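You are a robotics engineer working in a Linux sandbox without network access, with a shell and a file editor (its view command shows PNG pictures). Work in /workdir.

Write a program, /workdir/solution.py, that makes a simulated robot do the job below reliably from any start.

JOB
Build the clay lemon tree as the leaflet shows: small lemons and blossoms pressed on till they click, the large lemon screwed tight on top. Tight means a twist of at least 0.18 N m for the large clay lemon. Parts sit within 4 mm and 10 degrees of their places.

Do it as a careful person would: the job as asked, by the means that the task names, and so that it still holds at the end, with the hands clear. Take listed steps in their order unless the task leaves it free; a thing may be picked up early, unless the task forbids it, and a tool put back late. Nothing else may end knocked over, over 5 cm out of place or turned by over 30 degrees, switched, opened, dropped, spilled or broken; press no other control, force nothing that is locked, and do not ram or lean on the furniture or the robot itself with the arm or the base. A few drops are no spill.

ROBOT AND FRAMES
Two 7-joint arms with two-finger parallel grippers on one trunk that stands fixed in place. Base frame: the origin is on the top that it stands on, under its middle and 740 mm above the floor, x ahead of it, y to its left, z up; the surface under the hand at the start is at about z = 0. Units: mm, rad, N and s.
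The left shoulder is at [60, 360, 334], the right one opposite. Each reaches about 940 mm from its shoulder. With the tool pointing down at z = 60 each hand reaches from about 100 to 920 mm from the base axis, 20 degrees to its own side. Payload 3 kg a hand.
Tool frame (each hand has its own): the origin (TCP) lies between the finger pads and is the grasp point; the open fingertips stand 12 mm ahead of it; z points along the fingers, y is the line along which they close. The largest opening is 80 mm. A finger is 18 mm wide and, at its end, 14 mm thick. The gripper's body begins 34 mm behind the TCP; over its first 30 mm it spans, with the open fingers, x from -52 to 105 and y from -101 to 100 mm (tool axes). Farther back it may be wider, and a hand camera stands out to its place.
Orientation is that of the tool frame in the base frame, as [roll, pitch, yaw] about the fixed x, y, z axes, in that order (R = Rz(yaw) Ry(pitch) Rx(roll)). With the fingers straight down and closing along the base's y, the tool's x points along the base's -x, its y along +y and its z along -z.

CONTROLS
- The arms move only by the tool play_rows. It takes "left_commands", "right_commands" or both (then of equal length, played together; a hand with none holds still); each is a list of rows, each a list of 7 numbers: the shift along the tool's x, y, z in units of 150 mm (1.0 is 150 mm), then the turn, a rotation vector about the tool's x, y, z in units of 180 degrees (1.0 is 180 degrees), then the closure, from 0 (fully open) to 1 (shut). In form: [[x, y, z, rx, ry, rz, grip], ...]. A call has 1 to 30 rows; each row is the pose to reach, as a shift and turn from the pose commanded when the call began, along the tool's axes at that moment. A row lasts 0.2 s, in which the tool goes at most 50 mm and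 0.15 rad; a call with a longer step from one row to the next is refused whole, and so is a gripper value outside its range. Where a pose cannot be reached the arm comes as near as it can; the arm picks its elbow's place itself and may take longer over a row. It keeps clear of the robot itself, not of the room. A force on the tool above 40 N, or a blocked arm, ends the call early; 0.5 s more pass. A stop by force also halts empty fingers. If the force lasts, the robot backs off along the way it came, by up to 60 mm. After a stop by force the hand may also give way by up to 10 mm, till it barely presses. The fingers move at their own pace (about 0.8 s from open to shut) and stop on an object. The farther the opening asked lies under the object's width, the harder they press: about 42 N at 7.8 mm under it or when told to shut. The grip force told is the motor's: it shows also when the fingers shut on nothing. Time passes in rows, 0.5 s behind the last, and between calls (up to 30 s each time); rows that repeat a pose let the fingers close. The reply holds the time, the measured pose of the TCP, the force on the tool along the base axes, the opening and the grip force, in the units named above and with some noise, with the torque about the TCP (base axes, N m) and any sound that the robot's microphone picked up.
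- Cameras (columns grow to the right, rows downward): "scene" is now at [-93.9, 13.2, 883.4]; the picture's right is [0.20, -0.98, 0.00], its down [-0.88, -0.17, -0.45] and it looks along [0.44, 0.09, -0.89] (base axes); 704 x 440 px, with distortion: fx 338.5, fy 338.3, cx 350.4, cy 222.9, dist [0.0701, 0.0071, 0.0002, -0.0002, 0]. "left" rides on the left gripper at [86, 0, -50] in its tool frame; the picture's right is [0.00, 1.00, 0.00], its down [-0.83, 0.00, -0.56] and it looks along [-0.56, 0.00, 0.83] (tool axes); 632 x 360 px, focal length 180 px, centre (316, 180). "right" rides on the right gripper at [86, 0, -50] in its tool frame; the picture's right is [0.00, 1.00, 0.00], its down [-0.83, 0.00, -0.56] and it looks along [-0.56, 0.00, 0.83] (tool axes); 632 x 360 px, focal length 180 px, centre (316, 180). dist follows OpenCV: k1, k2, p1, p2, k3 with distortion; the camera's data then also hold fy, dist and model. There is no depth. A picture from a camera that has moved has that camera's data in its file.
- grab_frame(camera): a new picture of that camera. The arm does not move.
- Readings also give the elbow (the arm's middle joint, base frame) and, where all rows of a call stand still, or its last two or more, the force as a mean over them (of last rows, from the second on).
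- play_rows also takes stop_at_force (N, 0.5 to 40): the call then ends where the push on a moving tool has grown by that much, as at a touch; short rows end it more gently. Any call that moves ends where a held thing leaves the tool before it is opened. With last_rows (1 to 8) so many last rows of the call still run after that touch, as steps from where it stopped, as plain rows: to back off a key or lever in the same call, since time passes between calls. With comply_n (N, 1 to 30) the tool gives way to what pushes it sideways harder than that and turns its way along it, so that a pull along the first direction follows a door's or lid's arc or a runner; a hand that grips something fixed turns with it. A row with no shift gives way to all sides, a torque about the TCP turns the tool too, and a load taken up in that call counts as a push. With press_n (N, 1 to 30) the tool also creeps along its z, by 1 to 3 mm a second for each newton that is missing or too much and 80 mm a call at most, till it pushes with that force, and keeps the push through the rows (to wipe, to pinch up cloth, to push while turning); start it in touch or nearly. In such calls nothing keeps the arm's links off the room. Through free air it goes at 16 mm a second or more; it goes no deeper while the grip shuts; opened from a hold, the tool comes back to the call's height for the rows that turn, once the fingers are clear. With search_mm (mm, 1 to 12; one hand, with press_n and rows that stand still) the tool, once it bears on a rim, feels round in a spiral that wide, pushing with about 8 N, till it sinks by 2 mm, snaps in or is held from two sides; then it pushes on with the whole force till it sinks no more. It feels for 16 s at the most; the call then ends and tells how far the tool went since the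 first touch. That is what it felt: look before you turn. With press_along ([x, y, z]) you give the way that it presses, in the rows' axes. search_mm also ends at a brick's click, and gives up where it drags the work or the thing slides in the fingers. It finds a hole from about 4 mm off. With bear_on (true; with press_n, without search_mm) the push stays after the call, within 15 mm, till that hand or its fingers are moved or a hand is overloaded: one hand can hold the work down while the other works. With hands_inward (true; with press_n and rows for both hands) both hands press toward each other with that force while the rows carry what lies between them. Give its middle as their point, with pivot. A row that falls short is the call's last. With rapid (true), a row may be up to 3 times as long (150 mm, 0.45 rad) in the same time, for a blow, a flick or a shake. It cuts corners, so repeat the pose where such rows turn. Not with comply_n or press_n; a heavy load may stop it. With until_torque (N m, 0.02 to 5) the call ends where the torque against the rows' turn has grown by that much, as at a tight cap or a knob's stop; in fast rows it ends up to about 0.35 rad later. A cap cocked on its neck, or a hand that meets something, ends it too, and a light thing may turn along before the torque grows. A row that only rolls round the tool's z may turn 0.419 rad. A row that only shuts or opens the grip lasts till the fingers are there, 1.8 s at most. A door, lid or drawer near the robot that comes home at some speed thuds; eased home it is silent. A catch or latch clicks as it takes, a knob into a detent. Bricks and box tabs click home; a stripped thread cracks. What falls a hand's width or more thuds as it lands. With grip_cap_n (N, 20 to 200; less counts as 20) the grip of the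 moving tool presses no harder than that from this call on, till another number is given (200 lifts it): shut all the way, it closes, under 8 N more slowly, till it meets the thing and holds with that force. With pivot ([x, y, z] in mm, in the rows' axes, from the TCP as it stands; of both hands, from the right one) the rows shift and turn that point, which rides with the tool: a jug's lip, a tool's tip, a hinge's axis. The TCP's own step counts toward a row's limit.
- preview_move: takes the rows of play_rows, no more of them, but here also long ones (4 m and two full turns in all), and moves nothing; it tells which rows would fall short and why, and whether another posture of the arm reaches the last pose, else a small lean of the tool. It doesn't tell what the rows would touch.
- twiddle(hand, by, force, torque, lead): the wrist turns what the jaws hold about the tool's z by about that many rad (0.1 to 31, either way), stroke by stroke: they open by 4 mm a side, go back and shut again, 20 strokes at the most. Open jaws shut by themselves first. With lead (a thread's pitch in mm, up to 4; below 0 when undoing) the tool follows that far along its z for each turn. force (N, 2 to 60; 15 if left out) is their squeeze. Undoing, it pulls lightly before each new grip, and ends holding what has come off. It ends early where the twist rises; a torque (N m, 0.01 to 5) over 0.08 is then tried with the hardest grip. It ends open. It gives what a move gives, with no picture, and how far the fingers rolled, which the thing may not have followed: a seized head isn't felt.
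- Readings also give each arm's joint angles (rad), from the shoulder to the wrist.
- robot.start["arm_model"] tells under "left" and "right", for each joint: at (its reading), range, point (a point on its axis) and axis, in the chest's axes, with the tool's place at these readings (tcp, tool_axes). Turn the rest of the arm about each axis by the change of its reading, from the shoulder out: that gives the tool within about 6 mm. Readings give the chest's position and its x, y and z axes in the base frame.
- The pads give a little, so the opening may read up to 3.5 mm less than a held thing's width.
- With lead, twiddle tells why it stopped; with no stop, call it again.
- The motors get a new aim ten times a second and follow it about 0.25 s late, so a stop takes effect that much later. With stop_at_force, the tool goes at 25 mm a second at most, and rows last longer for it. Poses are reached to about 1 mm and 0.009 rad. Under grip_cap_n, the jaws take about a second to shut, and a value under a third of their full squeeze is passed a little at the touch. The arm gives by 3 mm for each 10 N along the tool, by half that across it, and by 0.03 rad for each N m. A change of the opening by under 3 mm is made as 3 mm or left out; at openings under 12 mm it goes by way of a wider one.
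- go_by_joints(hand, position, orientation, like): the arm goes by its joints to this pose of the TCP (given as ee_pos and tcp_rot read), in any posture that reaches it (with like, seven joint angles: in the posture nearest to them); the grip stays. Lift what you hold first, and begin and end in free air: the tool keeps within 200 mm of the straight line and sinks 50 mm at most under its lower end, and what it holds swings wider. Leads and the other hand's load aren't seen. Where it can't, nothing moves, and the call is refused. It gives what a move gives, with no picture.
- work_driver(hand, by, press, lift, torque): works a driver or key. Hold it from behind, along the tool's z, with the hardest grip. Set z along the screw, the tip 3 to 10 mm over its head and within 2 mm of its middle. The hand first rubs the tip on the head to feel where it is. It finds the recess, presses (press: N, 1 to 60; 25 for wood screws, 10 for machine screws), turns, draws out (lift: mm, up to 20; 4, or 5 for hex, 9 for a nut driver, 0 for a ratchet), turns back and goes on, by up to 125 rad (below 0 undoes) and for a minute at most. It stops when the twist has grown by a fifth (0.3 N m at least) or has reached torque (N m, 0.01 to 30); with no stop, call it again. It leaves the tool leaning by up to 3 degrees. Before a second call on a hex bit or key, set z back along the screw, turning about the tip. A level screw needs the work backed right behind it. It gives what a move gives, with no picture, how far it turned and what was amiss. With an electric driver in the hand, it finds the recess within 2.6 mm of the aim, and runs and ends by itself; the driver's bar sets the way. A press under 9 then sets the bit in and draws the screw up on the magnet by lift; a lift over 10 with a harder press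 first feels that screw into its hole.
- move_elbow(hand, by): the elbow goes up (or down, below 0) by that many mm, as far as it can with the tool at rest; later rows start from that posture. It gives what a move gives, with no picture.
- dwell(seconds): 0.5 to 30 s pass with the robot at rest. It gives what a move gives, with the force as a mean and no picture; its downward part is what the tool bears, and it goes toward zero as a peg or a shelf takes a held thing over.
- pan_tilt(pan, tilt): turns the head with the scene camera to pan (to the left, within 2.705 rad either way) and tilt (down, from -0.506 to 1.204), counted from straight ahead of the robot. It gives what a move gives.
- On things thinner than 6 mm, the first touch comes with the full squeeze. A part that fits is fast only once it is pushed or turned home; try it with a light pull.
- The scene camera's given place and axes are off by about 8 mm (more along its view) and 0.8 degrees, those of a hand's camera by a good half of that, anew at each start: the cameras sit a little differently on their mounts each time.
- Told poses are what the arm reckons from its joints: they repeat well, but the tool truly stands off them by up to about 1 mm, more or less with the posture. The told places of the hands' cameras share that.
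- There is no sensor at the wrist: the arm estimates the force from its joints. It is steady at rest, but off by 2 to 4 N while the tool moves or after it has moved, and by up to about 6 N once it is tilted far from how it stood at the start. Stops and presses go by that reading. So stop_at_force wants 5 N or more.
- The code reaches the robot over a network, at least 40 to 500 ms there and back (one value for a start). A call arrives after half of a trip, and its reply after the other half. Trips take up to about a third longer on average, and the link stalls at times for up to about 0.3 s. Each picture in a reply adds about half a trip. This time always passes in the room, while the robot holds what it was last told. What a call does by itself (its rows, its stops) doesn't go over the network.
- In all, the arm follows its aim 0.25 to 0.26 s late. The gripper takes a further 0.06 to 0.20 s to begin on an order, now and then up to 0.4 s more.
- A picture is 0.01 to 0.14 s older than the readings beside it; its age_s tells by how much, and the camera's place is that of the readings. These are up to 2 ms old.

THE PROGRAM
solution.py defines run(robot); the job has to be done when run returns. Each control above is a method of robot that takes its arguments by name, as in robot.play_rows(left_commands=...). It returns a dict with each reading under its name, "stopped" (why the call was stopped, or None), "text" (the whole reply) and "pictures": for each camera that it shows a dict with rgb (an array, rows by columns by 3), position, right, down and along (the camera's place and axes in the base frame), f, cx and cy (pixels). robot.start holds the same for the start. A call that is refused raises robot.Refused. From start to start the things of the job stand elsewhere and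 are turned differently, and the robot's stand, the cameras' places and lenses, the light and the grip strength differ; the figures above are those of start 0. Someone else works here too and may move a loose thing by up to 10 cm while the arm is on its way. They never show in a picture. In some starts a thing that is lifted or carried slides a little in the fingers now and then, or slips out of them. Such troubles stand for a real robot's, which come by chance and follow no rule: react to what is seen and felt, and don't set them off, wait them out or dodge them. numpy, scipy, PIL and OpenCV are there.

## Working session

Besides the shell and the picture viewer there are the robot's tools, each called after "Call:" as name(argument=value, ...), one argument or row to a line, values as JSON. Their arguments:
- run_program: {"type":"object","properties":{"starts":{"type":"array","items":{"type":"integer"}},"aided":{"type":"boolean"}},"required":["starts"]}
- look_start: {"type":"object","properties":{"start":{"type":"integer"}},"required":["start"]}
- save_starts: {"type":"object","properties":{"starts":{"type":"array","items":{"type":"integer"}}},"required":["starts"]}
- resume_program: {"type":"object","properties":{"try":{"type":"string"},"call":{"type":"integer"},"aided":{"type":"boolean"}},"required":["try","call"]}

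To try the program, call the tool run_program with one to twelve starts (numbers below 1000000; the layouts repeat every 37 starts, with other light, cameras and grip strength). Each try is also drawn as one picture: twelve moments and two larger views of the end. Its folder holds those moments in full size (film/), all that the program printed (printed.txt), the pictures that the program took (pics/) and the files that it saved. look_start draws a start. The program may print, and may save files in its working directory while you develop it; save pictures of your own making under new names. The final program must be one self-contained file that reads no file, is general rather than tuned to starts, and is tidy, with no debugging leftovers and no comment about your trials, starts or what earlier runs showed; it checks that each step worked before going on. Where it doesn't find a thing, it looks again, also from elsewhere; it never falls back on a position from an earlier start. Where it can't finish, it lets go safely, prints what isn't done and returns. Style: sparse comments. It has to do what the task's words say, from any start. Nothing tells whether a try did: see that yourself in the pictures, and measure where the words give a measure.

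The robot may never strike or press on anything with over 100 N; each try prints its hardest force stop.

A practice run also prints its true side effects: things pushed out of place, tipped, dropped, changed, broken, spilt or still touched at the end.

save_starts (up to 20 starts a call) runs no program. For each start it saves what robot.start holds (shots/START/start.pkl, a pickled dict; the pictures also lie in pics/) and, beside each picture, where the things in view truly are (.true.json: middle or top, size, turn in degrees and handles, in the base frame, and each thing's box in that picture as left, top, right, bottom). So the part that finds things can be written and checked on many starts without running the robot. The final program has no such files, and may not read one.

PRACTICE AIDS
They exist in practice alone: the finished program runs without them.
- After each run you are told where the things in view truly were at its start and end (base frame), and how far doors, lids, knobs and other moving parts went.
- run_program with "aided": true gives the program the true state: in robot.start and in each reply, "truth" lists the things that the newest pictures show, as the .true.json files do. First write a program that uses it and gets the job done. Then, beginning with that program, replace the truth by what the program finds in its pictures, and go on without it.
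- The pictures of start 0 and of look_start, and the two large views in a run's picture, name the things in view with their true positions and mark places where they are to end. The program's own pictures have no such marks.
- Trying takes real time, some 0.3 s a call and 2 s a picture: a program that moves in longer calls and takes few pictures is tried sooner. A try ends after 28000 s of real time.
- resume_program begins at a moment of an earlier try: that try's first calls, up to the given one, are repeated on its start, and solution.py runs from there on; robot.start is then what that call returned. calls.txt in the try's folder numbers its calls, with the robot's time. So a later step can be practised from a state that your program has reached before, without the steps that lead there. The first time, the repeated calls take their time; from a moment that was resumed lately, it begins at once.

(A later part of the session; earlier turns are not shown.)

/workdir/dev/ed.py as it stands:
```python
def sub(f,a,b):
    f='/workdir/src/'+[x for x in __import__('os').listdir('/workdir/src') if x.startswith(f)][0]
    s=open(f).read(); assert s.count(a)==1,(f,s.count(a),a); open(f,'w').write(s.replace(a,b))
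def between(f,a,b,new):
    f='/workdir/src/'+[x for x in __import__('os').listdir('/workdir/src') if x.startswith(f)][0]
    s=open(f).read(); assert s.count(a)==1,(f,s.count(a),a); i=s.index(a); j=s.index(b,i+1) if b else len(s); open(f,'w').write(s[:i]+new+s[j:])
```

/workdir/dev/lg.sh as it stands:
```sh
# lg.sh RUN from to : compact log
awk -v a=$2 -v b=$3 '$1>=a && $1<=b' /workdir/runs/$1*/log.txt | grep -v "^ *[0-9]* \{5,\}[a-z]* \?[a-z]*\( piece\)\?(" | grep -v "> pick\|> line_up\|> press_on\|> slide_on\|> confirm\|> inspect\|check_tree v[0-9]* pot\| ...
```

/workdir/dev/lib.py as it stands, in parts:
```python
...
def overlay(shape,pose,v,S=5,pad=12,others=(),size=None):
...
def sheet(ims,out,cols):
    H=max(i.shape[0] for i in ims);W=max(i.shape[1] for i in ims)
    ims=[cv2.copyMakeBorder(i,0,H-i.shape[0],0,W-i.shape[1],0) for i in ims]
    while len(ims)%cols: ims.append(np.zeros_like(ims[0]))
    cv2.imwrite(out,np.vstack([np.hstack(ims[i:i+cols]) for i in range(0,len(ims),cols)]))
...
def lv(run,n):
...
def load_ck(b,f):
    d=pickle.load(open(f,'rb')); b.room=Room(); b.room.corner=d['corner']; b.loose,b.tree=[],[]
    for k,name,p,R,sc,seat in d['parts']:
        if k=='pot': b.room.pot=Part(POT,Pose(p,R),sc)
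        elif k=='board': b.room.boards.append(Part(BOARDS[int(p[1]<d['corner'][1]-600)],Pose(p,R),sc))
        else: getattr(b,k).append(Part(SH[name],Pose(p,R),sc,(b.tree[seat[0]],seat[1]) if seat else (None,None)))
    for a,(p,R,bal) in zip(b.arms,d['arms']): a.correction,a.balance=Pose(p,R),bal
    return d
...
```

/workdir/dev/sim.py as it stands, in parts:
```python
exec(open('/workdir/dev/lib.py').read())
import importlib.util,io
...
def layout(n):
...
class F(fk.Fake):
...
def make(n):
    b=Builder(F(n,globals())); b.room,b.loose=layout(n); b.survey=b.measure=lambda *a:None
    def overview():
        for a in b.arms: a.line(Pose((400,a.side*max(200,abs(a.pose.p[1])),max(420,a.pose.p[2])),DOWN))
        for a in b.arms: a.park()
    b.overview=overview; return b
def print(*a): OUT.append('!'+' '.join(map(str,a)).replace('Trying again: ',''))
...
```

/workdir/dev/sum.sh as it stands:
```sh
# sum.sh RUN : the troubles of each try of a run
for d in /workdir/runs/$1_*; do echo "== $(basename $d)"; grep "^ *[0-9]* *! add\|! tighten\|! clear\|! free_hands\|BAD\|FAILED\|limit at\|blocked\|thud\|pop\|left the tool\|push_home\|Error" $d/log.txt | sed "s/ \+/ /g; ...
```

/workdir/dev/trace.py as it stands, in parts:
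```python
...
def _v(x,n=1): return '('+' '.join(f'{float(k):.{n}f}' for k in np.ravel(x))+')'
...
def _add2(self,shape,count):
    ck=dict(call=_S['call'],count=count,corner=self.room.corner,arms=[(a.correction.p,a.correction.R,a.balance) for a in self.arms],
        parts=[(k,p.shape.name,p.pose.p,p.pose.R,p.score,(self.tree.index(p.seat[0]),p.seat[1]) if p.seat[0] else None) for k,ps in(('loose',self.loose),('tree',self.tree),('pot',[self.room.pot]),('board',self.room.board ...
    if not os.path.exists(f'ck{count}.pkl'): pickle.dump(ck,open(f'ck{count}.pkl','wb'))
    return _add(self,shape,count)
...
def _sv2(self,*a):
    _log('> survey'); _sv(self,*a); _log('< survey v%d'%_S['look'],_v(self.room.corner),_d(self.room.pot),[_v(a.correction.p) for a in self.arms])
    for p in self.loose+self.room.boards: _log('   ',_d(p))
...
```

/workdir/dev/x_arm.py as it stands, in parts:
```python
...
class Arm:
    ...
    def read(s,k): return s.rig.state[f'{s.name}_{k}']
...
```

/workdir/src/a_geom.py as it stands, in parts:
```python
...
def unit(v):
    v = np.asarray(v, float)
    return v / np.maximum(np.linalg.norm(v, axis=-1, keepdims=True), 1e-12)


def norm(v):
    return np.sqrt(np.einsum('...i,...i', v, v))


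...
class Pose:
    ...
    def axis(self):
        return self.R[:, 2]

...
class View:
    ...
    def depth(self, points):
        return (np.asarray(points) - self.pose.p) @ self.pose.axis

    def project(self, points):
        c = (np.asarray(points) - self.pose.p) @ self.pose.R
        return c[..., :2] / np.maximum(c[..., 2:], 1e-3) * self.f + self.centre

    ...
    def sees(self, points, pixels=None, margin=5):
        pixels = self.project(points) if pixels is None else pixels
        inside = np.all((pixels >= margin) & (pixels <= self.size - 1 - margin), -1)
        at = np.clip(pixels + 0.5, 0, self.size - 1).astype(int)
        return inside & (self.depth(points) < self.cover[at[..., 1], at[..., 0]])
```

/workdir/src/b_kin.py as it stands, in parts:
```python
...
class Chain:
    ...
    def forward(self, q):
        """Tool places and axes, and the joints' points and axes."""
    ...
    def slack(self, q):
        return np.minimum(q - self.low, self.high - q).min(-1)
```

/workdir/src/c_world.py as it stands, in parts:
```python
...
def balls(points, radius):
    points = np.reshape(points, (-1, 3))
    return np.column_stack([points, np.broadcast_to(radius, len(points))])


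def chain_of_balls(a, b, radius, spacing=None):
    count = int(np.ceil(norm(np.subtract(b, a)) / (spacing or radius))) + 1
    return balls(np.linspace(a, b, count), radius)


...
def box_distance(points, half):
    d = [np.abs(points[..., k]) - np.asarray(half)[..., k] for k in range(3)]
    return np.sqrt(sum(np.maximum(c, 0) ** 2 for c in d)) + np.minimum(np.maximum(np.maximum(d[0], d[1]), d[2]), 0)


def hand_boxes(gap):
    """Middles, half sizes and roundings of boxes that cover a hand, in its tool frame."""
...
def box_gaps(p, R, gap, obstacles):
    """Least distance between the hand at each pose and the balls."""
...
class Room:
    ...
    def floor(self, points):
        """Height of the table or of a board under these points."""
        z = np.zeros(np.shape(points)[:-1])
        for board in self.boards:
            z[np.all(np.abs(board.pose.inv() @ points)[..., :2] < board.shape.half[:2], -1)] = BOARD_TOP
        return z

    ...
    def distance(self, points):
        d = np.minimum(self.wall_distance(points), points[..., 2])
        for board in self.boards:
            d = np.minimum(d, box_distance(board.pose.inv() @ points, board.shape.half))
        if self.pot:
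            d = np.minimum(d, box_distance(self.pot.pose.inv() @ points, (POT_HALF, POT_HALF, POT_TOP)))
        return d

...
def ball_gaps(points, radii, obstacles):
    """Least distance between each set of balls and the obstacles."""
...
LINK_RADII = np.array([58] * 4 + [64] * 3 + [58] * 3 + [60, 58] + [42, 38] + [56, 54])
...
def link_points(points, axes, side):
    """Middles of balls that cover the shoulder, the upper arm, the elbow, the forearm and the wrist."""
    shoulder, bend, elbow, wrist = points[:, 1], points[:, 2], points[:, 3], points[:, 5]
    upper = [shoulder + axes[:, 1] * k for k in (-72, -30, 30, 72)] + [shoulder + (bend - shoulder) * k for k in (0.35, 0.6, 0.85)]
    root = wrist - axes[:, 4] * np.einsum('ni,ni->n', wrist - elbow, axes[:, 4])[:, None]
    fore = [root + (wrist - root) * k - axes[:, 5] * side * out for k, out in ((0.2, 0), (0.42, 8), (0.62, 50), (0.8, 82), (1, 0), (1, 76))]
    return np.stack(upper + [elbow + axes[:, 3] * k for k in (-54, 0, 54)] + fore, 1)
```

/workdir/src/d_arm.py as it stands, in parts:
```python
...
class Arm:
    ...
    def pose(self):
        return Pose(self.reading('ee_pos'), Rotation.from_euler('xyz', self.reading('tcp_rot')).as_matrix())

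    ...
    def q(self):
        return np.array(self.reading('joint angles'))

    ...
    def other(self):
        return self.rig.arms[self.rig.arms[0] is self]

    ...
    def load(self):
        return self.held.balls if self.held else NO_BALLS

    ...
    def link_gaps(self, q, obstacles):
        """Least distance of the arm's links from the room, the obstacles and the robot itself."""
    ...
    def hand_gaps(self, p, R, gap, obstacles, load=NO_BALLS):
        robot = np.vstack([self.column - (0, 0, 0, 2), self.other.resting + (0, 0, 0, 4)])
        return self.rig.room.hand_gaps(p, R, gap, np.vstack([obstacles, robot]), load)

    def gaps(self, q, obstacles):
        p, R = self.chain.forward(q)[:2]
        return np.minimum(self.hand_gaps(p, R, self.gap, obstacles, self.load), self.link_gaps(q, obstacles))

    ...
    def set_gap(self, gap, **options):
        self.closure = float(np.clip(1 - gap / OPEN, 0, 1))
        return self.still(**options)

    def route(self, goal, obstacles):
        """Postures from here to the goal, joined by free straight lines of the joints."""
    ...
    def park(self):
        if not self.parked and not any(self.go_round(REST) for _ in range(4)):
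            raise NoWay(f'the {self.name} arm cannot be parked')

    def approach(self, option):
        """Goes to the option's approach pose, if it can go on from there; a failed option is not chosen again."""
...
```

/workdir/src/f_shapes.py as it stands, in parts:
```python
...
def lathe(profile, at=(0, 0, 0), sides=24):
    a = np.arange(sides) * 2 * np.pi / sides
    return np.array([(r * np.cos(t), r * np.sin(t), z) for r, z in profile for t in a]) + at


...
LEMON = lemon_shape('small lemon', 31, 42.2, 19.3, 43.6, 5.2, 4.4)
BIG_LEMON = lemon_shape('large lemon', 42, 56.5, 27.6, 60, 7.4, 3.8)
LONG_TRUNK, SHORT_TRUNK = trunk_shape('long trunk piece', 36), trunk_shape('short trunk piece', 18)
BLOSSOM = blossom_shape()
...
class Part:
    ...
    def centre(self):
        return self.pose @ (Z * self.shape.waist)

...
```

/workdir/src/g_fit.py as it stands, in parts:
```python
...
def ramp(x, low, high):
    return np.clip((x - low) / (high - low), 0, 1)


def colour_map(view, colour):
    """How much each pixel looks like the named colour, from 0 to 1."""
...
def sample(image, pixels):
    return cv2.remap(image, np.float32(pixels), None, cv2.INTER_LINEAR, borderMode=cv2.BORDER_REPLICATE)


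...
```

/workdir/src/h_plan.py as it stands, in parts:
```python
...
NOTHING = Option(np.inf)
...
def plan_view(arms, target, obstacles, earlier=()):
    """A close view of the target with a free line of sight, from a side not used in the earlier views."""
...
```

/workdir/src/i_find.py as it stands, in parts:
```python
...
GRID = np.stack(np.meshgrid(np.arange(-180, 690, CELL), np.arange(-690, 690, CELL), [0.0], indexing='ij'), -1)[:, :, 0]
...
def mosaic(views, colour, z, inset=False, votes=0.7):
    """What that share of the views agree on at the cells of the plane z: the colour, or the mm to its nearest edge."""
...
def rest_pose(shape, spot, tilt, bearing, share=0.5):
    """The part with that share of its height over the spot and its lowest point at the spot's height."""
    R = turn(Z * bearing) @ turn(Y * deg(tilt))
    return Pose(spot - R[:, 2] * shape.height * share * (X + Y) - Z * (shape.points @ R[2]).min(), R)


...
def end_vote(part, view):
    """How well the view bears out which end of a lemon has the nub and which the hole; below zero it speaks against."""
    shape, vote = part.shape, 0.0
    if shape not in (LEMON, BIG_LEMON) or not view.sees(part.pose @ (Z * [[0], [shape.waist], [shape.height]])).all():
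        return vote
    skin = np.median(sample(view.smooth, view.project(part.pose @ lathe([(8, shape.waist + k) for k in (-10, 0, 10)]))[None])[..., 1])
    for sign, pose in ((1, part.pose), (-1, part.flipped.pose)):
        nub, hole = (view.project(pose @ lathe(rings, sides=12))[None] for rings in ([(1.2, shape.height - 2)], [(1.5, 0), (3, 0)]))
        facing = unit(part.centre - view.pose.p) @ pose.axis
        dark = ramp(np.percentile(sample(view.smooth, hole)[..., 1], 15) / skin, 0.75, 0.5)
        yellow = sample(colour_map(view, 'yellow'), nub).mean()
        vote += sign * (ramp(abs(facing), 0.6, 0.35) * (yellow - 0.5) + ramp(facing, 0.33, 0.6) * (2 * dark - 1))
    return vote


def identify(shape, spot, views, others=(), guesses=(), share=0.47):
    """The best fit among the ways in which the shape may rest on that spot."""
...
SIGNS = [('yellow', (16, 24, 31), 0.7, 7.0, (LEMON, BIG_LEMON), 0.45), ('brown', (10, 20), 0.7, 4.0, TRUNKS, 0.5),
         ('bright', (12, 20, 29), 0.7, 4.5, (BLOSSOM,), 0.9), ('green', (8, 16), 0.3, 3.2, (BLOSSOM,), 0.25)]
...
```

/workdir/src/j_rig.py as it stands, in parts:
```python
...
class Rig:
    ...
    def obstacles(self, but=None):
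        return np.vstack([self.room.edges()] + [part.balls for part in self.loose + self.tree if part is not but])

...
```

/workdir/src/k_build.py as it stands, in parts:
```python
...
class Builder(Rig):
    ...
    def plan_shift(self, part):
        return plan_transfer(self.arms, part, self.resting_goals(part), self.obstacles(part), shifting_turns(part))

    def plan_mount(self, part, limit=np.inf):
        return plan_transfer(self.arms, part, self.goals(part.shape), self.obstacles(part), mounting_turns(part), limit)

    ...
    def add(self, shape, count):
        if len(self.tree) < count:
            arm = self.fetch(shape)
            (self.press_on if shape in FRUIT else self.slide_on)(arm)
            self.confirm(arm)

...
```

```bash
cd /workdir; grep -h REFUSED runs/02[3-8]*/log.txt | sed 's/^ *[0-9]* *//' | cut -c1-60 | awk '{print $2,$3,$4,$5,$6,$7,$8}' | sort | uniq -c; grep -H REFUSED runs/02[68]*/log.txt | sed 's/runs.//; s/.log.txt//; s/ \+/ /g; s/REFUSED go_by_joints//' | cut -c1-200 | awk 'NR%3==0' | head -50
```

```text
     15 go_by_joints it found no way there; nothing
     17 go_by_joints refused: it found no way there;
026_start0: 297  refused: it found no way there; nothing moved
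026_start0: 643  refused: it found no way there; nothing moved
026_start0: 648  refused: it found no way there; nothing moved
026_start0: 653  refused: it found no way there; nothing moved
026_start0: 657  refused: it found no way there; nothing moved
028_start1: 315  it found no way there; nothing left (0.88 -0.01 0.01 2.45 -0.05 0.73 -1.68) (0.96 0.63 0.32 2.06 -0.33 0.07 -3.20)
028_start10: 114  it found no way there; nothing left (0.62 0.47 0.72 1.98 -0.41 0.84 -1.58) (0.74 0.63 0.60 1.95 -0.52 0.72 -2.54)
028_start12: 237  it found no way there; nothing right (0.50 0.15 0.30 2.69 2.29 -0.06 0.84) (0.71 -0.48 0.03 2.60 0.61 0.79 1.75)
028_start2: 389  it found no way there; nothing left (0.02 -0.70 -0.01 1.85 -0.01 1.95 -0.39) (0.56 0.96 0.97 1.72 -0.94 1.00 -0.20)
028_start4: 413  it found no way there; nothing left (0.61 0.21 0.66 1.81 0.24 1.34 0.16) (0.87 0.89 0.45 1.60 0.45 1.04 0.94)
```

```bash
cd /workdir; grep -H "REFUSED" runs/028*/log.txt | sed 's/runs.028_//; s/.log.txt//; s/ \+/ /g; s/REFUSED go_by_joints it found no way there; nothing//' > /tmp/ref.txt; cat > /tmp/t.py <<'E'
exec(open('/workdir/dev/sim.py').read().split("if __name__")[0])
import re
b=make(0); b.overview()
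for l in open('/tmp/ref.txt'):
    a=b.arms['right' in l]; q0,q1=[np.array(x.split(),float) for x in re.findall(r'\(([-\d. ]+)\)',l)]
    p,R,pts,ax=a.chain.forward(np.linspace(q0,q1,20)); lk=link_points(pts,ax,a.side)
    col=ball_gaps(lk[:,4:],LINK_RADII[4:],a.column[-30:]); oth=ball_gaps(lk,LINK_RADII,a.other.resting)
    sys.stdout.write(f"{l.strip()} tool {p[-1].round()} z{R[-1,:,2].round(1)} elbow {pts[-1,3].round()} post {col.min():.0f} other {oth.min():.0f} hand {box_gaps(p,R,80,a.column).min():.0f} slack {a.chain.slack(q1):.2f}\n")
sys.stdout.write(str(b.arms[0].chain.low)+str(b.arms[0].chain.high)+'\n')
E
python3 /tmp/t.py
```

```text
start1: 315  left (0.88 -0.01 0.01 2.45 -0.05 0.73 -1.68) (0.96 0.63 0.32 2.06 -0.33 0.07 -3.20) tool [ 219. -280.   95.] z[-0.  -0.4 -0.9] elbow [182. 141. 543.] post 97 other 97 hand 1000 slack 0.45
start1: 317  left (0.91 0.31 0.18 2.26 -0.21 0.40 -2.43) (0.96 0.63 0.32 2.06 -0.33 0.07 -3.20) tool [ 219. -280.   95.] z[-0.  -0.4 -0.9] elbow [182. 141. 543.] post 97 other 97 hand 1000 slack 0.45
start1: 319  left (0.95 0.47 0.24 2.16 -0.24 0.24 -2.84) (0.96 0.63 0.32 2.06 -0.33 0.07 -3.20) tool [ 219. -280.   95.] z[-0.  -0.4 -0.9] elbow [182. 141. 543.] post 97 other 97 hand 1000 slack 0.45
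start10: 114  left (0.62 0.47 0.72 1.98 -0.41 0.84 -1.58) (0.74 0.63 0.60 1.95 -0.52 0.72 -2.54) tool [ 213. -235.  101.] z[-0. -0. -1.] elbow [207. 163. 549.] post 113 other 59 hand 1000 slack 1.09
start10: 116  left (0.67 0.56 0.67 1.96 -0.48 0.78 -2.06) (0.74 0.63 0.60 1.95 -0.52 0.72 -2.54) tool [ 213. -235.  101.] z[-0. -0. -1.] elbow [207. 163. 549.] post 115 other 60 hand 1000 slack 1.09
start10: 118  left (0.69 0.60 0.65 1.95 -0.51 0.76 -2.29) (0.74 0.63 0.60 1.95 -0.52 0.72 -2.54) tool [ 213. -235.  101.] z[-0. -0. -1.] elbow [207. 163. 549.] post 115 other 60 hand 1000 slack 1.09
start12: 237  right (0.50 0.15 0.30 2.69 2.29 -0.06 0.84) (0.71 -0.48 0.03 2.60 0.61 0.79 1.75) tool [352. -29. 354.] z[-0.   0.5 -0.9] elbow [   3. -406.  653.] post 192 other 192 hand 1000 slack 0.33
start15: 69  left (-1.96 -0.89 1.86 2.77 0.78 1.28 -0.81) (0.71 0.30 0.06 1.90 0.09 1.73 0.13) tool [367.  34. 245.] z[-0.6  0.4 -0.7] elbow [187. 244. 612.] post 88 other 88 hand 76 slack 1.14
start2: 65  left (-2.08 -0.97 1.92 2.67 0.88 1.67 -0.67) (0.33 0.22 0.33 2.14 0.55 1.65 0.51) tool [307.  23. 244.] z[-0.9 -0.  -0.5] elbow [189. 288. 626.] post 92 other 92 hand 51 slack 0.90
start2: 389  left (0.02 -0.70 -0.01 1.85 -0.01 1.95 -0.39) (0.56 0.96 0.97 1.72 -0.94 1.00 -0.20) tool [ 192. -285.  102.] z[ 0.  0. -1.] elbow [266. 151. 477.] post 141 other 31 hand 1000 slack 0.77
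start2: 391  left (0.28 0.13 0.49 1.78 -0.48 1.48 -0.30) (0.56 0.96 0.97 1.72 -0.94 1.00 -0.20) tool [ 192. -285.  102.] z[ 0.  0. -1.] elbow [266. 151. 477.] post 141 other 31 hand 1000 slack 0.77
start2: 393  left (0.45 0.54 0.70 1.75 -0.70 1.24 -0.26) (0.56 0.96 0.97 1.72 -0.94 1.00 -0.20) tool [ 192. -285.  102.] z[ 0.  0. -1.] elbow [266. 151. 477.] post 141 other 31 hand 1000 slack 0.77
start4: 413  left (0.61 0.21 0.66 1.81 0.24 1.34 0.16) (0.87 0.89 0.45 1.60 0.45 1.04 0.94) tool [ 162. -278.   67.] z[-0.7 -0.  -0.7] elbow [221. 113. 475.] post 133 other 63 hand 1000 slack 0.84
start4: 415  left (0.74 0.56 0.55 1.69 0.34 1.20 0.55) (0.87 0.89 0.45 1.60 0.45 1.04 0.94) tool [ 162. -278.   67.] z[-0.7 -0.  -0.7] elbow [221. 113. 475.] post 133 other 63 hand 1000 slack 0.84
start4: 417  left (0.80 0.72 0.50 1.65 0.40 1.11 0.75) (0.87 0.89 0.45 1.60 0.45 1.04 0.94) tool [ 162. -278.   67.] z[-0.7 -0.  -0.7] elbow [221. 113. 475.] post 137 other 64 hand 1000 slack 0.84
[-2.86234 -1.72788 -2.86234  0.10472 -2.86234 -0.57596 -3.64774][2.86234 1.72788 2.86234 3.03687 2.86234 3.12414 2.07694]
```

```bash
cd /workdir; cat > /tmp/t.py <<'E'
exec(open('/workdir/dev/sim.py').read().split("if __name__")[0])
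import re
b=make(0); b.overview()
def feat(a,q):
    p,R,pts,ax=a.chain.forward(q); lk=link_points(pts,ax,a.side)
    sh=a.other.shoulder; axis=balls(np.linspace(sh*(X+Y),sh,30),0)
    m,h,r=hand_boxes(60); loc=(axis[:,:3]-p[0])@R[0]; d=box_distance(loc[:,None]-m,h)-r
    k=np.unravel_index(d.argmin(),d.shape)
    flange=np.min(norm(axis[:,:3]-(p[0]-R[0,:,2]*100)))
    return d.min(),f"tool {p[0].round()} z{R[0,:,2].round(1)} x{R[0,:,0].round(1)} hand-axis {d.min():.0f} box{k[1]} z{axis[k[0],2]:.0f} flange {flange:.0f} links-other {ball_gaps(lk,LINK_RADII,a.other.resting)[0]:.0f}"
seen=set()
for l in open('/tmp/ref.txt'):
    a=b.arms['right' in l]; q0,q1=[np.array(x.split(),float) for x in re.findall(r'\(([-\d. ]+)\)',l)]
    if tuple(q1) in seen or feat(a,q1)[0]>200: continue
    seen.add(tuple(q1)); sys.stdout.write('REF '+feat(a,q1)[1]+'\n')
out=[]
for f in glob.glob('runs/02[3-8]*/v/*.pkl'):
    d=pickle.load(open(f,'rb'))
    if 'qs' not in d: continue
    i=d['hand']=='right'; out.append(feat(b.arms[i],d['qs'][i])+(d['hand'],))
for o in sorted(out)[:16]: sys.stdout.write(o[2]+' '+o[1]+'\n')
E
python3 /tmp/t.py
```

```text
REF tool [ 219. -280.   95.] z[-0.  -0.4 -0.9] x[ 0.  -0.9  0.4] hand-axis 97 box0 z138 flange 201 links-other 97
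REF tool [ 213. -235.  101.] z[-0. -0. -1.] x[ 0.5 -0.9 -0. ] hand-axis 95 box2 z184 flange 198 links-other 60
REF tool [ 192. -285.  102.] z[ 0.  0. -1.] x[0.5 0.9 0. ] hand-axis 97 box9 z334 flange 152 links-other 31
REF tool [ 162. -278.   67.] z[-0.7 -0.  -0.7] x[-0.7 -0.   0.7] hand-axis 95 box4 z184 flange 192 links-other 64
left tool [ 152. -246.   80.] z[-0.  -0.4 -0.9] x[ 0.  -0.9  0.4] hand-axis 89 box4 z173 flange 181 links-other 60
left tool [ 153. -246.   80.] z[ 0.  -0.4 -0.9] x[ 0.  -0.9  0.4] hand-axis 89 box4 z173 flange 181 links-other 61
right tool [255. 404. 191.] z[-0.  0. -1.] x[ 0.5 -0.9 -0. ] hand-axis 96 box2 z277 flange 200 links-other 24
right tool [233. 387.  94.] z[-0.4 -0.  -0.9] x[-0.9 -0.   0.4] hand-axis 97 box4 z184 flange 216 links-other 59
left tool [ 211. -296.  103.] z[ 0.  0. -1.] x[0.5 0.9 0. ] hand-axis 99 box2 z196 flange 164 links-other 33
left tool [ 212. -296.  102.] z[ 0.  0. -1.] x[0.5 0.9 0. ] hand-axis 99 box2 z196 flange 165 links-other 33
left tool [ 211. -295.  103.] z[ 0. -0. -1.] x[ 0.5  0.9 -0. ] hand-axis 100 box2 z184 flange 165 links-other 34
left tool [ 231. -312.   90.] z[-0.4 -0.  -0.9] x[-0.9  0.   0.4] hand-axis 102 box4 z184 flange 219 links-other 60
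left tool [ 231. -312.   90.] z[-0.4  0.  -0.9] x[-0.9 -0.   0.4] hand-axis 102 box4 z184 flange 219 links-other 62
left tool [ 200. -313.   78.] z[-0.2 -0.3 -0.9] x[ 0.5  0.8 -0.3] hand-axis 102 box1 z138 flange 175 links-other 66
left tool [ 146. -163.   76.] z[-0.  0. -1.] x[-0.5 -0.9  0. ] hand-axis 103 box4 z138 flange 215 links-other 69
right tool [254. 340. 100.] z[-0.  0. -1.] x[ 0.5 -0.9 -0. ] hand-axis 103 box2 z184 flange 196 links-other 32
right tool [198. 386.  77.] z[-0.6  0.4 -0.7] x[-0.6  0.4  0.7] hand-axis 104 box11 z81 flange 199 links-other 67
right tool [255. 383.  77.] z[-0.  0. -1.] x[ 0.7 -0.7 -0. ] hand-axis 107 box2 z161 flange 197 links-other 24
left tool [ 211. -262.   96.] z[-0.  -0.4 -0.9] x[ 0.  -0.9  0.4] hand-axis 108 box0 z138 flange 206 links-other 88
right tool [256. 339.  78.] z[-0. -0. -1.] x[ 0.7  0.7 -0. ] hand-axis 109 box2 z161 flange 198 links-other 44
```

```bash
cd /workdir; cat > /tmp/e.py <<'E'
exec(open('/workdir/dev/ed.py').read())
sub('d_',"""        robot = np.vstack([self.column - (0, 0, 0, 2), self.other.resting + (0, 0, 0, 4)])
""","""        other_stand = chain_of_balls(self.other.shoulder * (X + Y) + Z * 90, self.other.shoulder, 93, 25)
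        robot = np.vstack([self.column - (0, 0, 0, 2), self.other.resting + (0, 0, 0, 4), other_stand])
""")
s=open('/workdir/dev/sim.py').read()
s=s.replace("    b=Builder(F(n,globals())); b.room,b.loose=layout(n);","    b=Builder(F(n,globals())); b.room,b.loose=layout(n); m={12:158,27:98,29:-10}.get(n,55)+b.room.corner[1]-650; b.room.leaflet=(m-224,m+224);")
open('/workdir/dev/sim.py','w').write(s)
s=open('/workdir/dev/lib.py').read()
s=s.replace("b.room.corner=d['corner']; b.loose","b.room.corner=d['corner']; b.room.leaflet=d.get('leaflet',(d['corner'][1]-819,d['corner'][1]-371)); b.loose")
open('/workdir/dev/lib.py','w').write(s)
s=open('/workdir/dev/trace.py').read()
s=s.replace("corner=self.room.corner,arms=","corner=self.room.corner,leaflet=self.room.leaflet,arms=").replace("_v(self.room.corner),_d","_v(self.room.corner),_v(self.room.leaflet,0),_d")
open('/workdir/dev/trace.py','w').write(s)
E
python3 /tmp/e.py
cat > dev/reach.py <<'E'
# map of where a stray part can be viewed (v), mounted (M) or shifted (s)
exec(open('/workdir/dev/sim.py').read().split("if __name__")[0])
shape={'B':BIG_LEMON,'L':LEMON,'F':BLOSSOM,'T':LONG_TRUNK}[sys.argv[1]]
b=make(15); b.overview(); load_ck(b,'runs/028_start15/ck%d.pkl'%{'B':18,'L':13,'F':7,'T':11}[sys.argv[1]]); b.loose=[]
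rnd=np.random.default_rng(0)
for x in map(int,sys.argv[2].split(',')):
    row=''
    for y in range(600,-521,-80):
        spot=np.array([x,y,0.]); spot[2]=b.room.floor(spot)
        p=Part(shape,rest_pose(shape,spot,shape.tilts[1],rnd.uniform(0,6.3)),.7); b.loose=[p]
        if min(np.hypot(x-60,abs(y)-360)-95,np.hypot(x-10,y)-70,b.room.distance(p.centre[None]+Z*20)[0]-22)<0 or x<92 and abs(abs(y)-360)<115: row+='  # '; continue
        v=plan_view(b.arms,p.centre,b.obstacles())
        r='v' if v is not NOTHING and v.arm.approach(v) else '-'
        o=b.plan_mount(p,16); k='M'
        if o is NOTHING: o=b.plan_shift(p); k='s'
        if o is NOTHING: k='.'
        else:
            o.arm.set_gap(o.gap)
            if not o.arm.approach(o): k='!'
            o.arm.set_gap(80)
        row+=' '+r+k+' '
    sys.stdout.write(f'{x:4d}{row}\n'); sys.stdout.flush()
E
(timeout 550 python3 dev/reach.py B 640,570,500,160 > /tmp/r1.txt 2>&1 & timeout 550 python3 dev/reach.py B 100,40,-20,-80 > /tmp/r2.txt 2>&1; wait); python3 -c "print('    '+''.join(f'{y:4d}' for y in range(600,-521,-80)))"; cat /tmp/r1.txt /tmp/r2.txt
```

```text
     600 520 440 360 280 200 120  40 -40-120-200-280-360-440-520
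 640  #  -s  vs  v.   #   #   #   #   #   #  -.  vs  vs  -s   # 
 570  #  vM  vM  vM   #   #   #   #   #   #  vs  vs  vs  vM   # 
 500  #  vM  vM  vM   #   #   #   #   #   #  vs  vM  vM  vM   # 
 160  #  v!  -!  vs  vs  vM  vM  vM  vM  vM  vM  vs  vs  -.   # 
 100  #  v.   #   #   #  vM  vM  vs  vs  vM  vs   #   #   #   # 
  40  #  -.   #   #   #  vs  vM   #   #  v!  vs   #   #   #   # 
 -20  #  -.   #   #   #  -s  -!   #   #  vs  vs   #   #   #   # 
 -80  #  vs   #   #   #  -!  -!  -s  v!  -M  vM   #   #   #   # 
```

```bash
cd /workdir; cat > /tmp/t.py <<'E'
exec(open('/workdir/dev/sim.py').read().split("if __name__")[0])
W=lambda *a: sys.stdout.write(' '.join(map(str,a))+'\n')
shape=BIG_LEMON
b=make(15); b.overview(); load_ck(b,'runs/028_start15/ck18.pkl'); b.loose=[]
rnd=np.random.default_rng(0)
def why(o):
    if o is NOTHING: W('  nothing'); return
    a=o.arm; t=time.time()
    try: a.other.park(); way=a.route(o.q,b.obstacles()); r=len(way)
    except NoWay as e: r=e
    W('  ',a.name,round(o.cost,1),o.tool.p.round(),o.tool.axis.round(1),o.q.round(1),'gap',a.gaps(o.q[None],b.obstacles()).round(),'link',a.link_gaps(o.q[None],b.obstacles()).round(),r,round(time.time()-t,1))
for x,y in ((-20,120),(160,440),(160,520),(40,-120),(-80,200),(-27,-80),(40,520),(160,-440)):
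    spot=np.array([x,y,0.]); p=Part(shape,rest_pose(shape,spot,85,rnd.uniform(0,6.3)),.7); b.loose=[p]; W(x,y)
    why(plan_view(b.arms,p.centre,b.obstacles())); why(b.plan_mount(p,16)); why(b.plan_shift(p))
E
python3 /tmp/t.py; cat dev/fake.py | head -60
```

```text
-20 120
   right 3.6 [-48. 137.  87.] [ 0.4 -0.2 -0.9] [-0.3 -0.8  2.1  2.1  0.5  1.  -1.1] gap [32.] link [32.] no free way for the right arm 2.3
  nothing
   right 7.9 [-19. 120.  21.] [ 0.2 -0.5 -0.8] [-0.5 -1.   2.1  1.9  0.6  1.4 -0.6] gap [17.] link [28.] no free way for the right arm 2.2
160 440
  nothing
  nothing
   left 13.1 [165. 441.  25.] [-0.8 -0.1 -0.6] [-1.7 -1.1  1.9  2.9  0.9  1.4 -1. ] gap [6.] link [61.] 2 0.1
160 520
   left 11.2 [157. 544. 137.] [-0.  -0.4 -0.9] [-2.3 -1.2  1.4  2.9  1.1  1.6 -0.5] gap [7.] link [53.] 2 0.7
  nothing
   left 18.1 [160. 519.  21.] [-0.8  0.3 -0.6] [-1.4  0.2  0.9  2.9 -0.9  1.1  0.2] gap [7.] link [70.] 2 0.1
40 -120
   left 3.0 [  66. -136.   87.] [-0.4  0.2 -0.9] [ 0.4  0.7  1.   2.2 -0.4  0.8  1.2] gap [11.] link [37.] 2 0.0
  nothing
   left 8.9 [  40. -121.   21.] [-0.6  0.3 -0.8] [ 0.4  0.9  1.   2.2 -0.2  0.9  1.1] gap [15.] link [58.] 3 0.1
-80 200
   right 2.4 [-81. 204.  95.] [ 0.  0. -1.] [-0.3 -0.9  2.   2.   1.1  1.   0.1] gap [47.] link [47.] no free way for the right arm 2.3
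   right 8.4 [-81. 201.  27.] [ 0.   0.2 -1. ] [-0.1 -1.1  1.9  2.1  1.4  0.8 -1. ] gap [17.] link [37.] no free way for the right arm 2.2
   right 7.8 [-81. 201.  27.] [ 0.   0.2 -1. ] [-0.1 -1.1  1.9  2.1  1.4  0.8 -1. ] gap [17.] link [37.] no free way for the right arm 2.1
-27 -80
   left 5.3 [-57. -95.  87.] [ 0.4  0.2 -0.9] [-0.1 -0.8  2.1  2.2  0.5  1.  -1.1] gap [4.] link [17.] 2 0.8
  nothing
   left 7.0 [-28. -82.  23.] [ 0.4  0.7 -0.6] [-0.4 -1.1  2.1  1.9  0.5  1.6 -0.7] gap [6.] link [71.] 2 0.2
40 520
  nothing
  nothing
  nothing
160 -440
  nothing
  nothing
  nothing
# offline stand-in for the robot: ideal kinematics, no contact. usage: python3 dev/fake.py START
import pickle,sys,os,runpy,numpy as np,copy
from scipy.spatial.transform import Rotation
class Fake:
    class Refused(Exception): pass
    def __init__(s,n,ns):
        s.ns=ns; s.start=pickle.load(open(f'/workdir/shots/{n}/start.pkl','rb')); s.st={k:v for k,v in s.start.items() if k not in('pictures','arm_model')}
        P=ns['Pose']; s.ch={h:ns['Chain'](s.start['arm_model'][h],P(s.start['chest position'],np.array(s.start['chest axes']).T)) for h in('left','right')}
        s.mount={h:s.pose(h).inv()@ns['View'](s.start['pictures'][h]).told for h in s.ch}; s.calls=0
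    def pose(s,h): return s.ns['Pose'](s.st[h+'_ee_pos'],Rotation.from_euler('xyz',s.st[h+'_tcp_rot']).as_matrix())
    def put(s,h,T,seed):
        q,ok=s.ch[h].inverse(T.p[None],T.R[None],[seed],20); p,R=s.ch[h].forward(q)[:2]
        s.st[h+'_joint angles']=q[0].tolist(); s.st[h+'_ee_pos']=p[0].round(1).tolist(); s.st[h+'_tcp_rot']=Rotation.from_matrix(R[0]).as_euler('xyz').tolist()
        if not ok[0]: print('FAKE: short',h,T.p.round())
    def out(s): s.calls+=1; return dict(s.st,stopped=None,text='',pictures={})
    def go_by_joints(s,hand,position,orientation,like):
        s.put(hand,s.ns['Pose'](position,Rotation.from_euler('xyz',orientation).as_matrix()),like); return s.out()
    def play_rows(s,left_commands=None,right_commands=None,**k):
        for h,rows in(('left',left_commands),('right',right_commands)):
            if rows:
                T=s.pose(h)
                for r in rows:
                    s.put(h,T@s.ns['Pose'](np.array(r[:3])*150,s.ns['turn'](np.array(r[3:6])*np.pi)),s.st[h+'_joint angles']); s.st[h+'_finger_gap']=max(80*(1-r[6]),22)
        return s.out()
    def grab_frame(s,camera):
        pic=dict(s.start['pictures'][camera])
        if camera!='scene':
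            c=s.pose(camera)@s.mount[camera]; pic.update(position=c.p,right=c.R[:,0],down=c.R[:,1],along=c.R[:,2])
        return {'pictures':{camera:pic}}
    def __getattr__(s,n): return lambda **k:s.out()
if __name__=='__main__':
    ns={'__name__':'sol'}; exec(compile(open('/workdir/solution.py').read(),'solution.py','exec'),ns)
    os.makedirs('/tmp/fake',exist_ok=True); os.chdir('/tmp/fake'); ns['run'](Fake(int(sys.argv[1]),ns))
```

```bash
cd /workdir; sh dev/lg.sh 028_start4 84 101 200 | grep -v genexpr; sh dev/lg.sh 028_start12 420 470 200 | grep -v genexpr; cat dev/show.py
```

```text
 86 fit confirm v18 long trunk(357.8 79.1 58.9) t1 s0.33 d (-0.2 -0.3 0.2) rot (0.0 -1.1 -0.1)
 86 > clear_around_pot
 94 < inspect v20 large lemon(194.4 148.4 23.9) t94 s0.61 
 97 approach opt[right c7.0 (214 167 25) z(0.05 0.22 -0.97) g58 lean-105] 
 99 fit pick v21 large lemon(193.6 149.1 23.9) t94 s0.61 d (-0.6 0.5 -0.0) rot (-0.3 -0.1 -0.5)
 99 ! pick Trouble(the large lemon does not lie as it did)
 99 ! clear_around_pot Trouble(the large lemon does not lie as it did)
 99 > free_hands
 99 > survey
 445 fit locate_pot v83 pot(329.1 45.8 -0.2) t0 s0.53 d (-0.2 0.1 0.7) rot (-0.0 0.0 -0.0)
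# show.py RUN kind n... : overlays of believed parts (kind: held|tree|loose name filter) 
exec(open('/workdir/dev/lib.py').read())
run=glob.glob('/workdir/runs/'+sys.argv[1]+'*')[0]; ims=[]
for n in map(int,sys.argv[2:]):
    v=lv(run,n); S=float(os.environ.get('S',1)); im=cv2.resize(v.rgb[...,::-1],None,fx=S,fy=S,interpolation=cv2.INTER_CUBIC)
    allp=sum(v.parts.values(),[])
    for k,ps in v.parts.items():
        for p in ps:
            if os.environ.get('RAW'): break
            pts=outline(p.shape,p.pose,v,[o for o in allp if o is not p and o.shape not in BOARDS])[0]
            for u in v.project(p.pose@pts)[::2]: cv2.circle(im,tuple(((u+.5)*S).astype(int).tolist()),0 if S<2 else 1,(255,0,255) if k!='held' else (255,255,0),-1)
    if os.environ.get('B'): x0,y0,x1,y1=(int(int(k)*S) for k in os.environ['B'].split(',')); im=im[y0:y1,x0:x1].copy()
    cv2.putText(im,str(n),(5,20),0,.7,(0,0,255),2); ims.append(im)
sheet(ims,'/tmp/m.png',int(os.environ.get('C',2)))
```

```bash
cd /workdir; cat > /tmp/t.py <<'E'
exec(open('/workdir/dev/lib.py').read())
ims=[]
for n in (19,20,21):
    v=lv('runs/028_start4',n); v21=lv('runs/028_start4',21)
    p=[p for p in v21.parts['loose'] if p.shape is BIG_LEMON][0]; print(n,end_vote(p,v),unit(p.centre-v.pose.p)@p.pose.axis,norm(p.centre-v.pose.p))
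    ims.append(overlay(p.shape,p.pose,v,size=300))
E
sh dev/lg.sh 028_start12 340 420 200 | grep -v genexpr; echo "sheet(ims,'/tmp/m.png',3)" >> /tmp/t.py; python3 /tmp/t.py
```

```text
 343 approach opt[left c1.0 (346 120 125) z(-0.28 -0.08 -0.96) g36 lean-16] 
 345 truth held err(-1.1 0.1 1.4) dtilt 1
 345 fit hold v61 blossom(347.2 118.7 149.3) t3 s0.58 d (1.2 -0.1 -0.2) rot (0.1 0.8 0.1)
 347 . l {saf: 6} (347.5 118.9 125.5) F (0 0 3) gap 27.4
 348 . l {press_n: 9} (347.3 118.9 122.6) F (2 -1 8) gap 27.4
 349 . l {press_n: 13} (347.8 118.9 121.8) F (1 1 12) gap 27.4 heard: snap
 354 fit confirm v62 blossom(346.6 117.4 105.9) t3 s0.49 d (0.0 0.0 1.3) rot (-2.4 0.4 2.1)
 354 fit confirm v62 blossom(346.9 117.9 109.5) t5 s0.32 d (1.9 -0.4 -2.1) rot (0.2 5.1 1.2)
 354 > add blossom 10
 363 < inspect v64 blossom(145.3 -164.5 21.3) t179 s0.62 err(-0.4 -0.6 0.2) dtilt 1
 370 < inspect v66 blossom(145.4 -164.8 21.4) t179 s0.63 err(-0.2 -0.4 0.1) dtilt 1
 374 approach opt[left c21.8 (145 -165 20) z(-0.70 -0.17 -0.70) g31 lean-135] 
 376 fit pick v67 blossom(145.4 -164.6 21.4) t179 s0.34 d (-0.1 0.1 0.0) rot (-0.3 0.2 -0.1)
 377 . l {saf: 8} (145.2 -163.7 20.7) F (1 -1 1) gap 31.3
 378 . l {grip_cap_n: 25} (145.4 -164.4 22.4) F (0 -1 10) gap 14.8
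 379 > put_down left
 383 approach opt[left c20.8 (413 398 26) z(-0.41 -0.41 -0.81) g24 lean-135] 
 385 truth held err(-1.1 0.5 -0.7) dtilt -1
 385 fit hold v68 blossom(411.2 396.1 76.6) t100 s0.30 d (-1.0 -0.9 0.9) rot (0.1 0.1 0.0)
 386 . l {saf: 6} (413.6 398.4 26.5) F (1 -0 3) gap 14.8
 398 < inspect v70 blossom(413.8 397.6 15.3) t68 s0.60 err(0.1 0.2 0.7) dtilt 2
 401 approach opt[right c7.3 (399 383 28) z(0.28 0.27 -0.92) g44 lean45] 
 403 fit pick v71 blossom(413.7 397.7 15.4) t68 s0.12 d (-0.1 0.2 0.0) rot (2.0 1.9 -1.2)
 403 ! pick Trouble(the blossom does not lie as it did)
 403 ! add Trouble(the blossom does not lie as it did)
 403 > free_hands
 403 > survey
19 0.9008255229844356 0.4666955268338394 150.35703411365105
20 0.8183274269104004 0.19026045747994227 149.80690035474126
21 -1.0 0.7824293581477407 129.66100014671846
```

View /tmp/m.png

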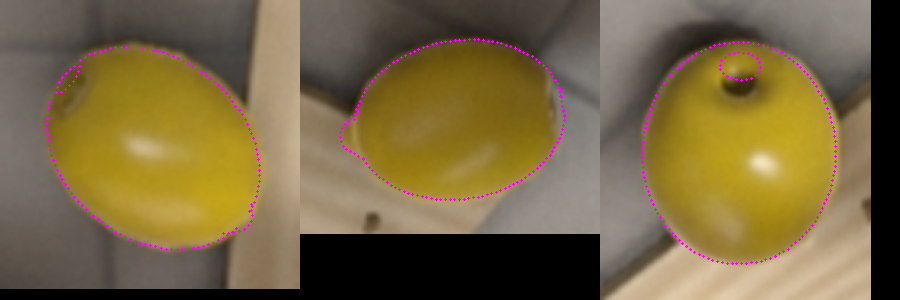

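```bash
cd /workdir; cat dev/presses.py | head -30; for r in runs/028*; do echo $r $(grep -c "> press_on" $r/log.txt) presses, search $(grep -c "search_mm" $r/log.txt), lineups $(grep -c "> line_up" $r/log.txt), slides $(grep -c "> slide_on" $r/log.txt), $(tail -1 $r/printed.txt | cut -c1-60); head -n -1 $r/printed.txt | cut -c1-110; done; cat dev/t_flip.py
```

```text
import re,sys,numpy as np
for run in sys.argv[1:]:
    on=None
    for l in open(run+'/log.txt'):
        if '> add' in l: name=l.split('add')[1].strip()
        if '> press_on' in l or '> slide_on' in l: on=[]
        if on is None: continue
        m=re.search(r'approach opt\[\w+ c[\d.]+ \(([-\d ]+)\).*lean(-?\d+)',l)
        if m: tgt=np.array(m[1].split(),float); on.append(f'|L{m[2]}')
        m=re.search(r'\. play_rows \w (\{.*\}) \(([-\d. ]+)\) F \(([-\d ]+)\)(.*)',l)
        if m and ("'stop_at_force': 10" not in m[1] or 'touch' in l):
            d=np.array(m[2].split(),float)-tgt; o=eval(m[1]); on.append(('S' if 'search_mm' in o else f"p{o['press_n']}" if 'press_n' in o else 'T' if 'touch' in l else 'free')+f':{np.hypot(*d[:2]):.0f},{d[2]:.0f}'+('*' if 'snap' in l else ''))
        if '> confirm' in l or '! add' in l:
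            if not any(a in name for a in('trunk','branch')) or len(on)>2: print(run[5:8],run.split('start')[1],name.replace('small lemon','sl'),*on,'FAIL' if '!' in l else '')
            on=None
runs/028_start1 6 presses, search 0, lineups 8, slides 2, real 493 cpu 55 calls 320 looks 58 []
 line 553, in swing_to
    return self.swing_to((self.q + q) / 2, None, splits - 1) and self.swing_to(q, target, splits - 1)
                                                                 ~~~~~~~~~~~~~^^^^^^^^^^^^^^^^^^^^^^^
  File "solution.py", line 553, in swing_to
    return self.swing_to((self.q + q) / 2, None, splits - 1) and self.swing_to(q, target, splits - 1)
                                                                 ~~~~~~~~~~~~~^^^^^^^^^^^^^^^^^^^^^^^
  File "solution.py", line 554, in swing_to
    self.refused += [q] * (np.abs(q - REST).max() > 0.4)
                    ~~~~^~~~~~~~~~~~~~~~~~~~~~~~~~~~~~~~
TypeError: can't multiply sequence by non-int of type 'numpy.bool'

runs/028_start10 0 presses, search 0, lineups 2, slides 2, real 193 cpu 23 calls 119 looks 25 []
 line 553, in swing_to
    return self.swing_to((self.q + q) / 2, None, splits - 1) and self.swing_to(q, target, splits - 1)
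                                                                 ~~~~~~~~~~~~~^^^^^^^^^^^^^^^^^^^^^^^
  File "solution.py", line 553, in swing_to
    return self.swing_to((self.q + q) / 2, None, splits - 1) and self.swing_to(q, target, splits - 1)
                                                                 ~~~~~~~~~~~~~^^^^^^^^^^^^^^^^^^^^^^^
  File "solution.py", line 554, in swing_to
    self.refused += [q] * (np.abs(q - REST).max() > 0.4)
                    ~~~~^~~~~~~~~~~~~~~~~~~~~~~~~~~~~~~~
TypeError: can't multiply sequence by non-int of type 'numpy.bool'

runs/028_start12 7 presses, search 0, lineups 9, slides 2, real 1075 cpu 245 calls 636 looks 137 []
Trying again: the blossom does not lie as it did
Trying again: move stopped: stopped (left hand): the force on the tool passed its limit at 218 N (the readings
Trying again: the blossom is not where it was
Not finished: too many tries failed. Still to do: blossom, long trunk piece, small branch, small lemon, small 
runs/028_start15 12 presses, search 2, lineups 18, slides 6, real 1287 cpu 135 calls 826 looks 150 ['stopped in row 4 (ri
Trying again: the large lemon did not come up
Trying again: move stopped: stopped (right hand): the held thing left the tool; the commanded pose is now the 
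Trying again: the large lemon is not where it was
Not finished: too many tries failed. Still to do: large lemon, tightening the large lemon.
runs/028_start2 5 presses, search 1, lineups 7, slides 2, real 673 cpu 88 calls 394 looks 75 []
Trying again: the small lemon cannot be brought to its place in this grasp
 line 553, in swing_to
    return self.swing_to((self.q + q) / 2, None, splits - 1) and self.swing_to(q, target, splits - 1)
                                                                 ~~~~~~~~~~~~~^^^^^^^^^^^^^^^^^^^^^^^
  File "solution.py", line 553, in swing_to
    return self.swing_to((self.q + q) / 2, None, splits - 1) and self.swing_to(q, target, splits - 1)
                                                                 ~~~~~~~~~~~~~^^^^^^^^^^^^^^^^^^^^^^^
  File "solution.py", line 554, in swing_to
    self.refused += [q] * (np.abs(q - REST).max() > 0.4)
                    ~~~~^~~~~~~~~~~~~~~~~~~~~~~~~~~~~~~~
TypeError: can't multiply sequence by non-int of type 'numpy.bool'

runs/028_start4 6 presses, search 2, lineups 8, slides 2, real 675 cpu 92 calls 418 looks 80 []
Trying again: the large lemon does not lie as it did
 line 553, in swing_to
    return self.swing_to((self.q + q) / 2, None, splits - 1) and self.swing_to(q, target, splits - 1)
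                                                                 ~~~~~~~~~~~~~^^^^^^^^^^^^^^^^^^^^^^^
  File "solution.py", line 553, in swing_to
    return self.swing_to((self.q + q) / 2, None, splits - 1) and self.swing_to(q, target, splits - 1)
                                                                 ~~~~~~~~~~~~~^^^^^^^^^^^^^^^^^^^^^^^
  File "solution.py", line 554, in swing_to
    self.refused += [q] * (np.abs(q - REST).max() > 0.4)
                    ~~~~^~~~~~~~~~~~~~~~~~~~~~~~~~~~~~~~
TypeError: can't multiply sequence by non-int of type 'numpy.bool'

exec(open('/workdir/dev/lib.py').read())
res=[]; ims=[]
for run in sys.argv[1:]:
  for f in sorted(glob.glob(run+'/v/*.pkl'))[12:]:
    n=int(f[-7:-4]); d=pickle.load(open(f,'rb')); v=None
    for k,name,p,R in d['parts']:
        p=Part(SH[name],Pose(p,R)) if k=='loose' else None
        if p and p.shape in(LEMON,BIG_LEMON) and p.lies and norm(p.centre-d['told'][0])<260:
            v=v or lv(run,n)
            if not v.sees(p.pose@(Z*[[0],[20],[44]])).all() or norm(v.project(p.centre)-v.centre)>130: continue
            qs=[fit(q,[v],(2,2,.7),(.2,.1),.5,(4,2,1.5)) for q in(p,replace(p,pose=p.pose@Pose(Z*2*p.shape.waist,DOWN)))]
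            if max(q.score for q in qs)<.35: continue
            out=[end_vote(q,v) for q in qs]; res.append(out)
            if out[0]<0.2 or out[1]>-0.2:
                im=overlay(p.shape,qs[0].pose,v,size=170); cv2.putText(im,f'{run[7:8]+run[-1]} {n} {out[0]:.1f} {out[1]:.1f}',(2,14),0,.45,(255,255,255),1); ims.append(im)
a=np.array(res); print(len(a),len(ims),np.percentile(a,[5,10,50,90,95],axis=0).T.round(2)); sheet(ims[:40],'/tmp/m.png',8)
```

```bash
cd /workdir; python3 dev/t_flip.py runs/026* runs/028*; cat > /tmp/e.py <<'E'
exec(open('/workdir/dev/ed.py').read())
between('i_',"        nub, hole = (view.project","        yellow = sample(","""        nub, hole = (pose @ lathe(rings, sides=12) for rings in ([(1.2, shape.height - 2)], [(1.5, 0), (3, 0), (4.5, 0.5), (6, 1)]))
        facing = unit(part.centre - view.pose.p) @ pose.axis
        hole = hole[unit(hole - part.centre) @ unit(view.pose.p - part.centre) > min(0.5, facing - 0.1)]
        dark = ramp(np.percentile(sample(view.smooth, view.project(hole)[None])[..., 1], 10) / skin, 0.75, 0.5)
""")
sub('i_',"sample(colour_map(view, 'yellow'), nub).mean()","sample(colour_map(view, 'yellow'), view.project(nub)[None]).mean()")
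E
python3 /tmp/e.py;  python3 dev/t_flip.py runs/026* runs/028*; python3 /tmp/t.py; cat > /tmp/t2.py <<'E'
exec(open('/workdir/dev/lib.py').read())
run='runs/028_start12'
for ids in (range(72,84),range(84,94),range(94,103),range(103,115),range(115,127)):
    vs=[lv(run,n) for n in ids]; spot=np.array([407,391,9.]); k=np.unravel_index(norm(GRID-spot).argmin(),GRID.shape[:2]); s=np.s_[k[0]-4:k[0]+5,k[1]-4:k[1]+5]
    print(ids,[f"{c}{z}:{mosaic(vs,c,z,True,votes)[s].max():.1f}" for c,hs,votes,*_ in SIGNS[2:] for z in hs],sum(v.sees(spot+Z*15) for v in vs),identify(BLOSSOM,spot,vs).score)
ims=[]
for n in range(70,94):
    v=lv(run,n)
    if v.sees(spot+Z*15):
        x,y=v.project(spot+Z*15).astype(int); r=int(45*v.f/v.depth(spot)); c=np.s_[max(y-r,0):y+r,max(x-r,0):x+r]
        ims.append(np.vstack([cv2.resize(a,(130,130),interpolation=cv2.INTER_CUBIC) for a in (v.rgb[c][...,::-1],np.uint8(255*np.dstack([colour_map(v,'bright'),colour_map(v,'green'),colour_map(v,'wood')]))[c])])); cv2.putText(ims[-1],str(n),(2,14),0,.5,(0,0,255),1)
sheet(ims,'/tmp/m.png',10)
E
python3 /tmp/t2.py
```

```text
294 23 [[ 0.14  0.44  0.97  1.    1.  ]
 [-1.   -1.   -0.96 -0.36 -0.06]]
294 29 [[ 0.07  0.29  0.9   1.    1.  ]
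 [-1.   -1.   -0.88 -0.25  0.  ]]
19 0.9073784371100507 0.4666955268338394 150.35703411365105
20 0.8183274269104004 0.19026045747994227 149.80690035474126
21 0.7608804702758789 0.7824293581477407 129.66100014671846
range(72, 84) ['bright12:1.0', 'bright20:1.3', 'bright29:1.3', 'green8:2.6', 'green16:3.6'] 7 0.5443941203231689
range(84, 94) ['bright12:0.0', 'bright20:0.5', 'bright29:0.1', 'green8:0.5', 'green16:2.4'] 6 0.49068148772689546
range(94, 103) ['bright12:0.2', 'bright20:1.6', 'bright29:2.3', 'green8:0.0', 'green16:0.0'] 4 0.5465785883457225
range(103, 115) ['bright12:0.0', 'bright20:0.0', 'bright29:1.7', 'green8:1.5', 'green16:3.1'] 7 0.5760078912657706
range(115, 127) ['bright12:0.0', 'bright20:0.0', 'bright29:0.0', 'green8:0.0', 'green16:0.0'] 6 0.47231216004865667
```

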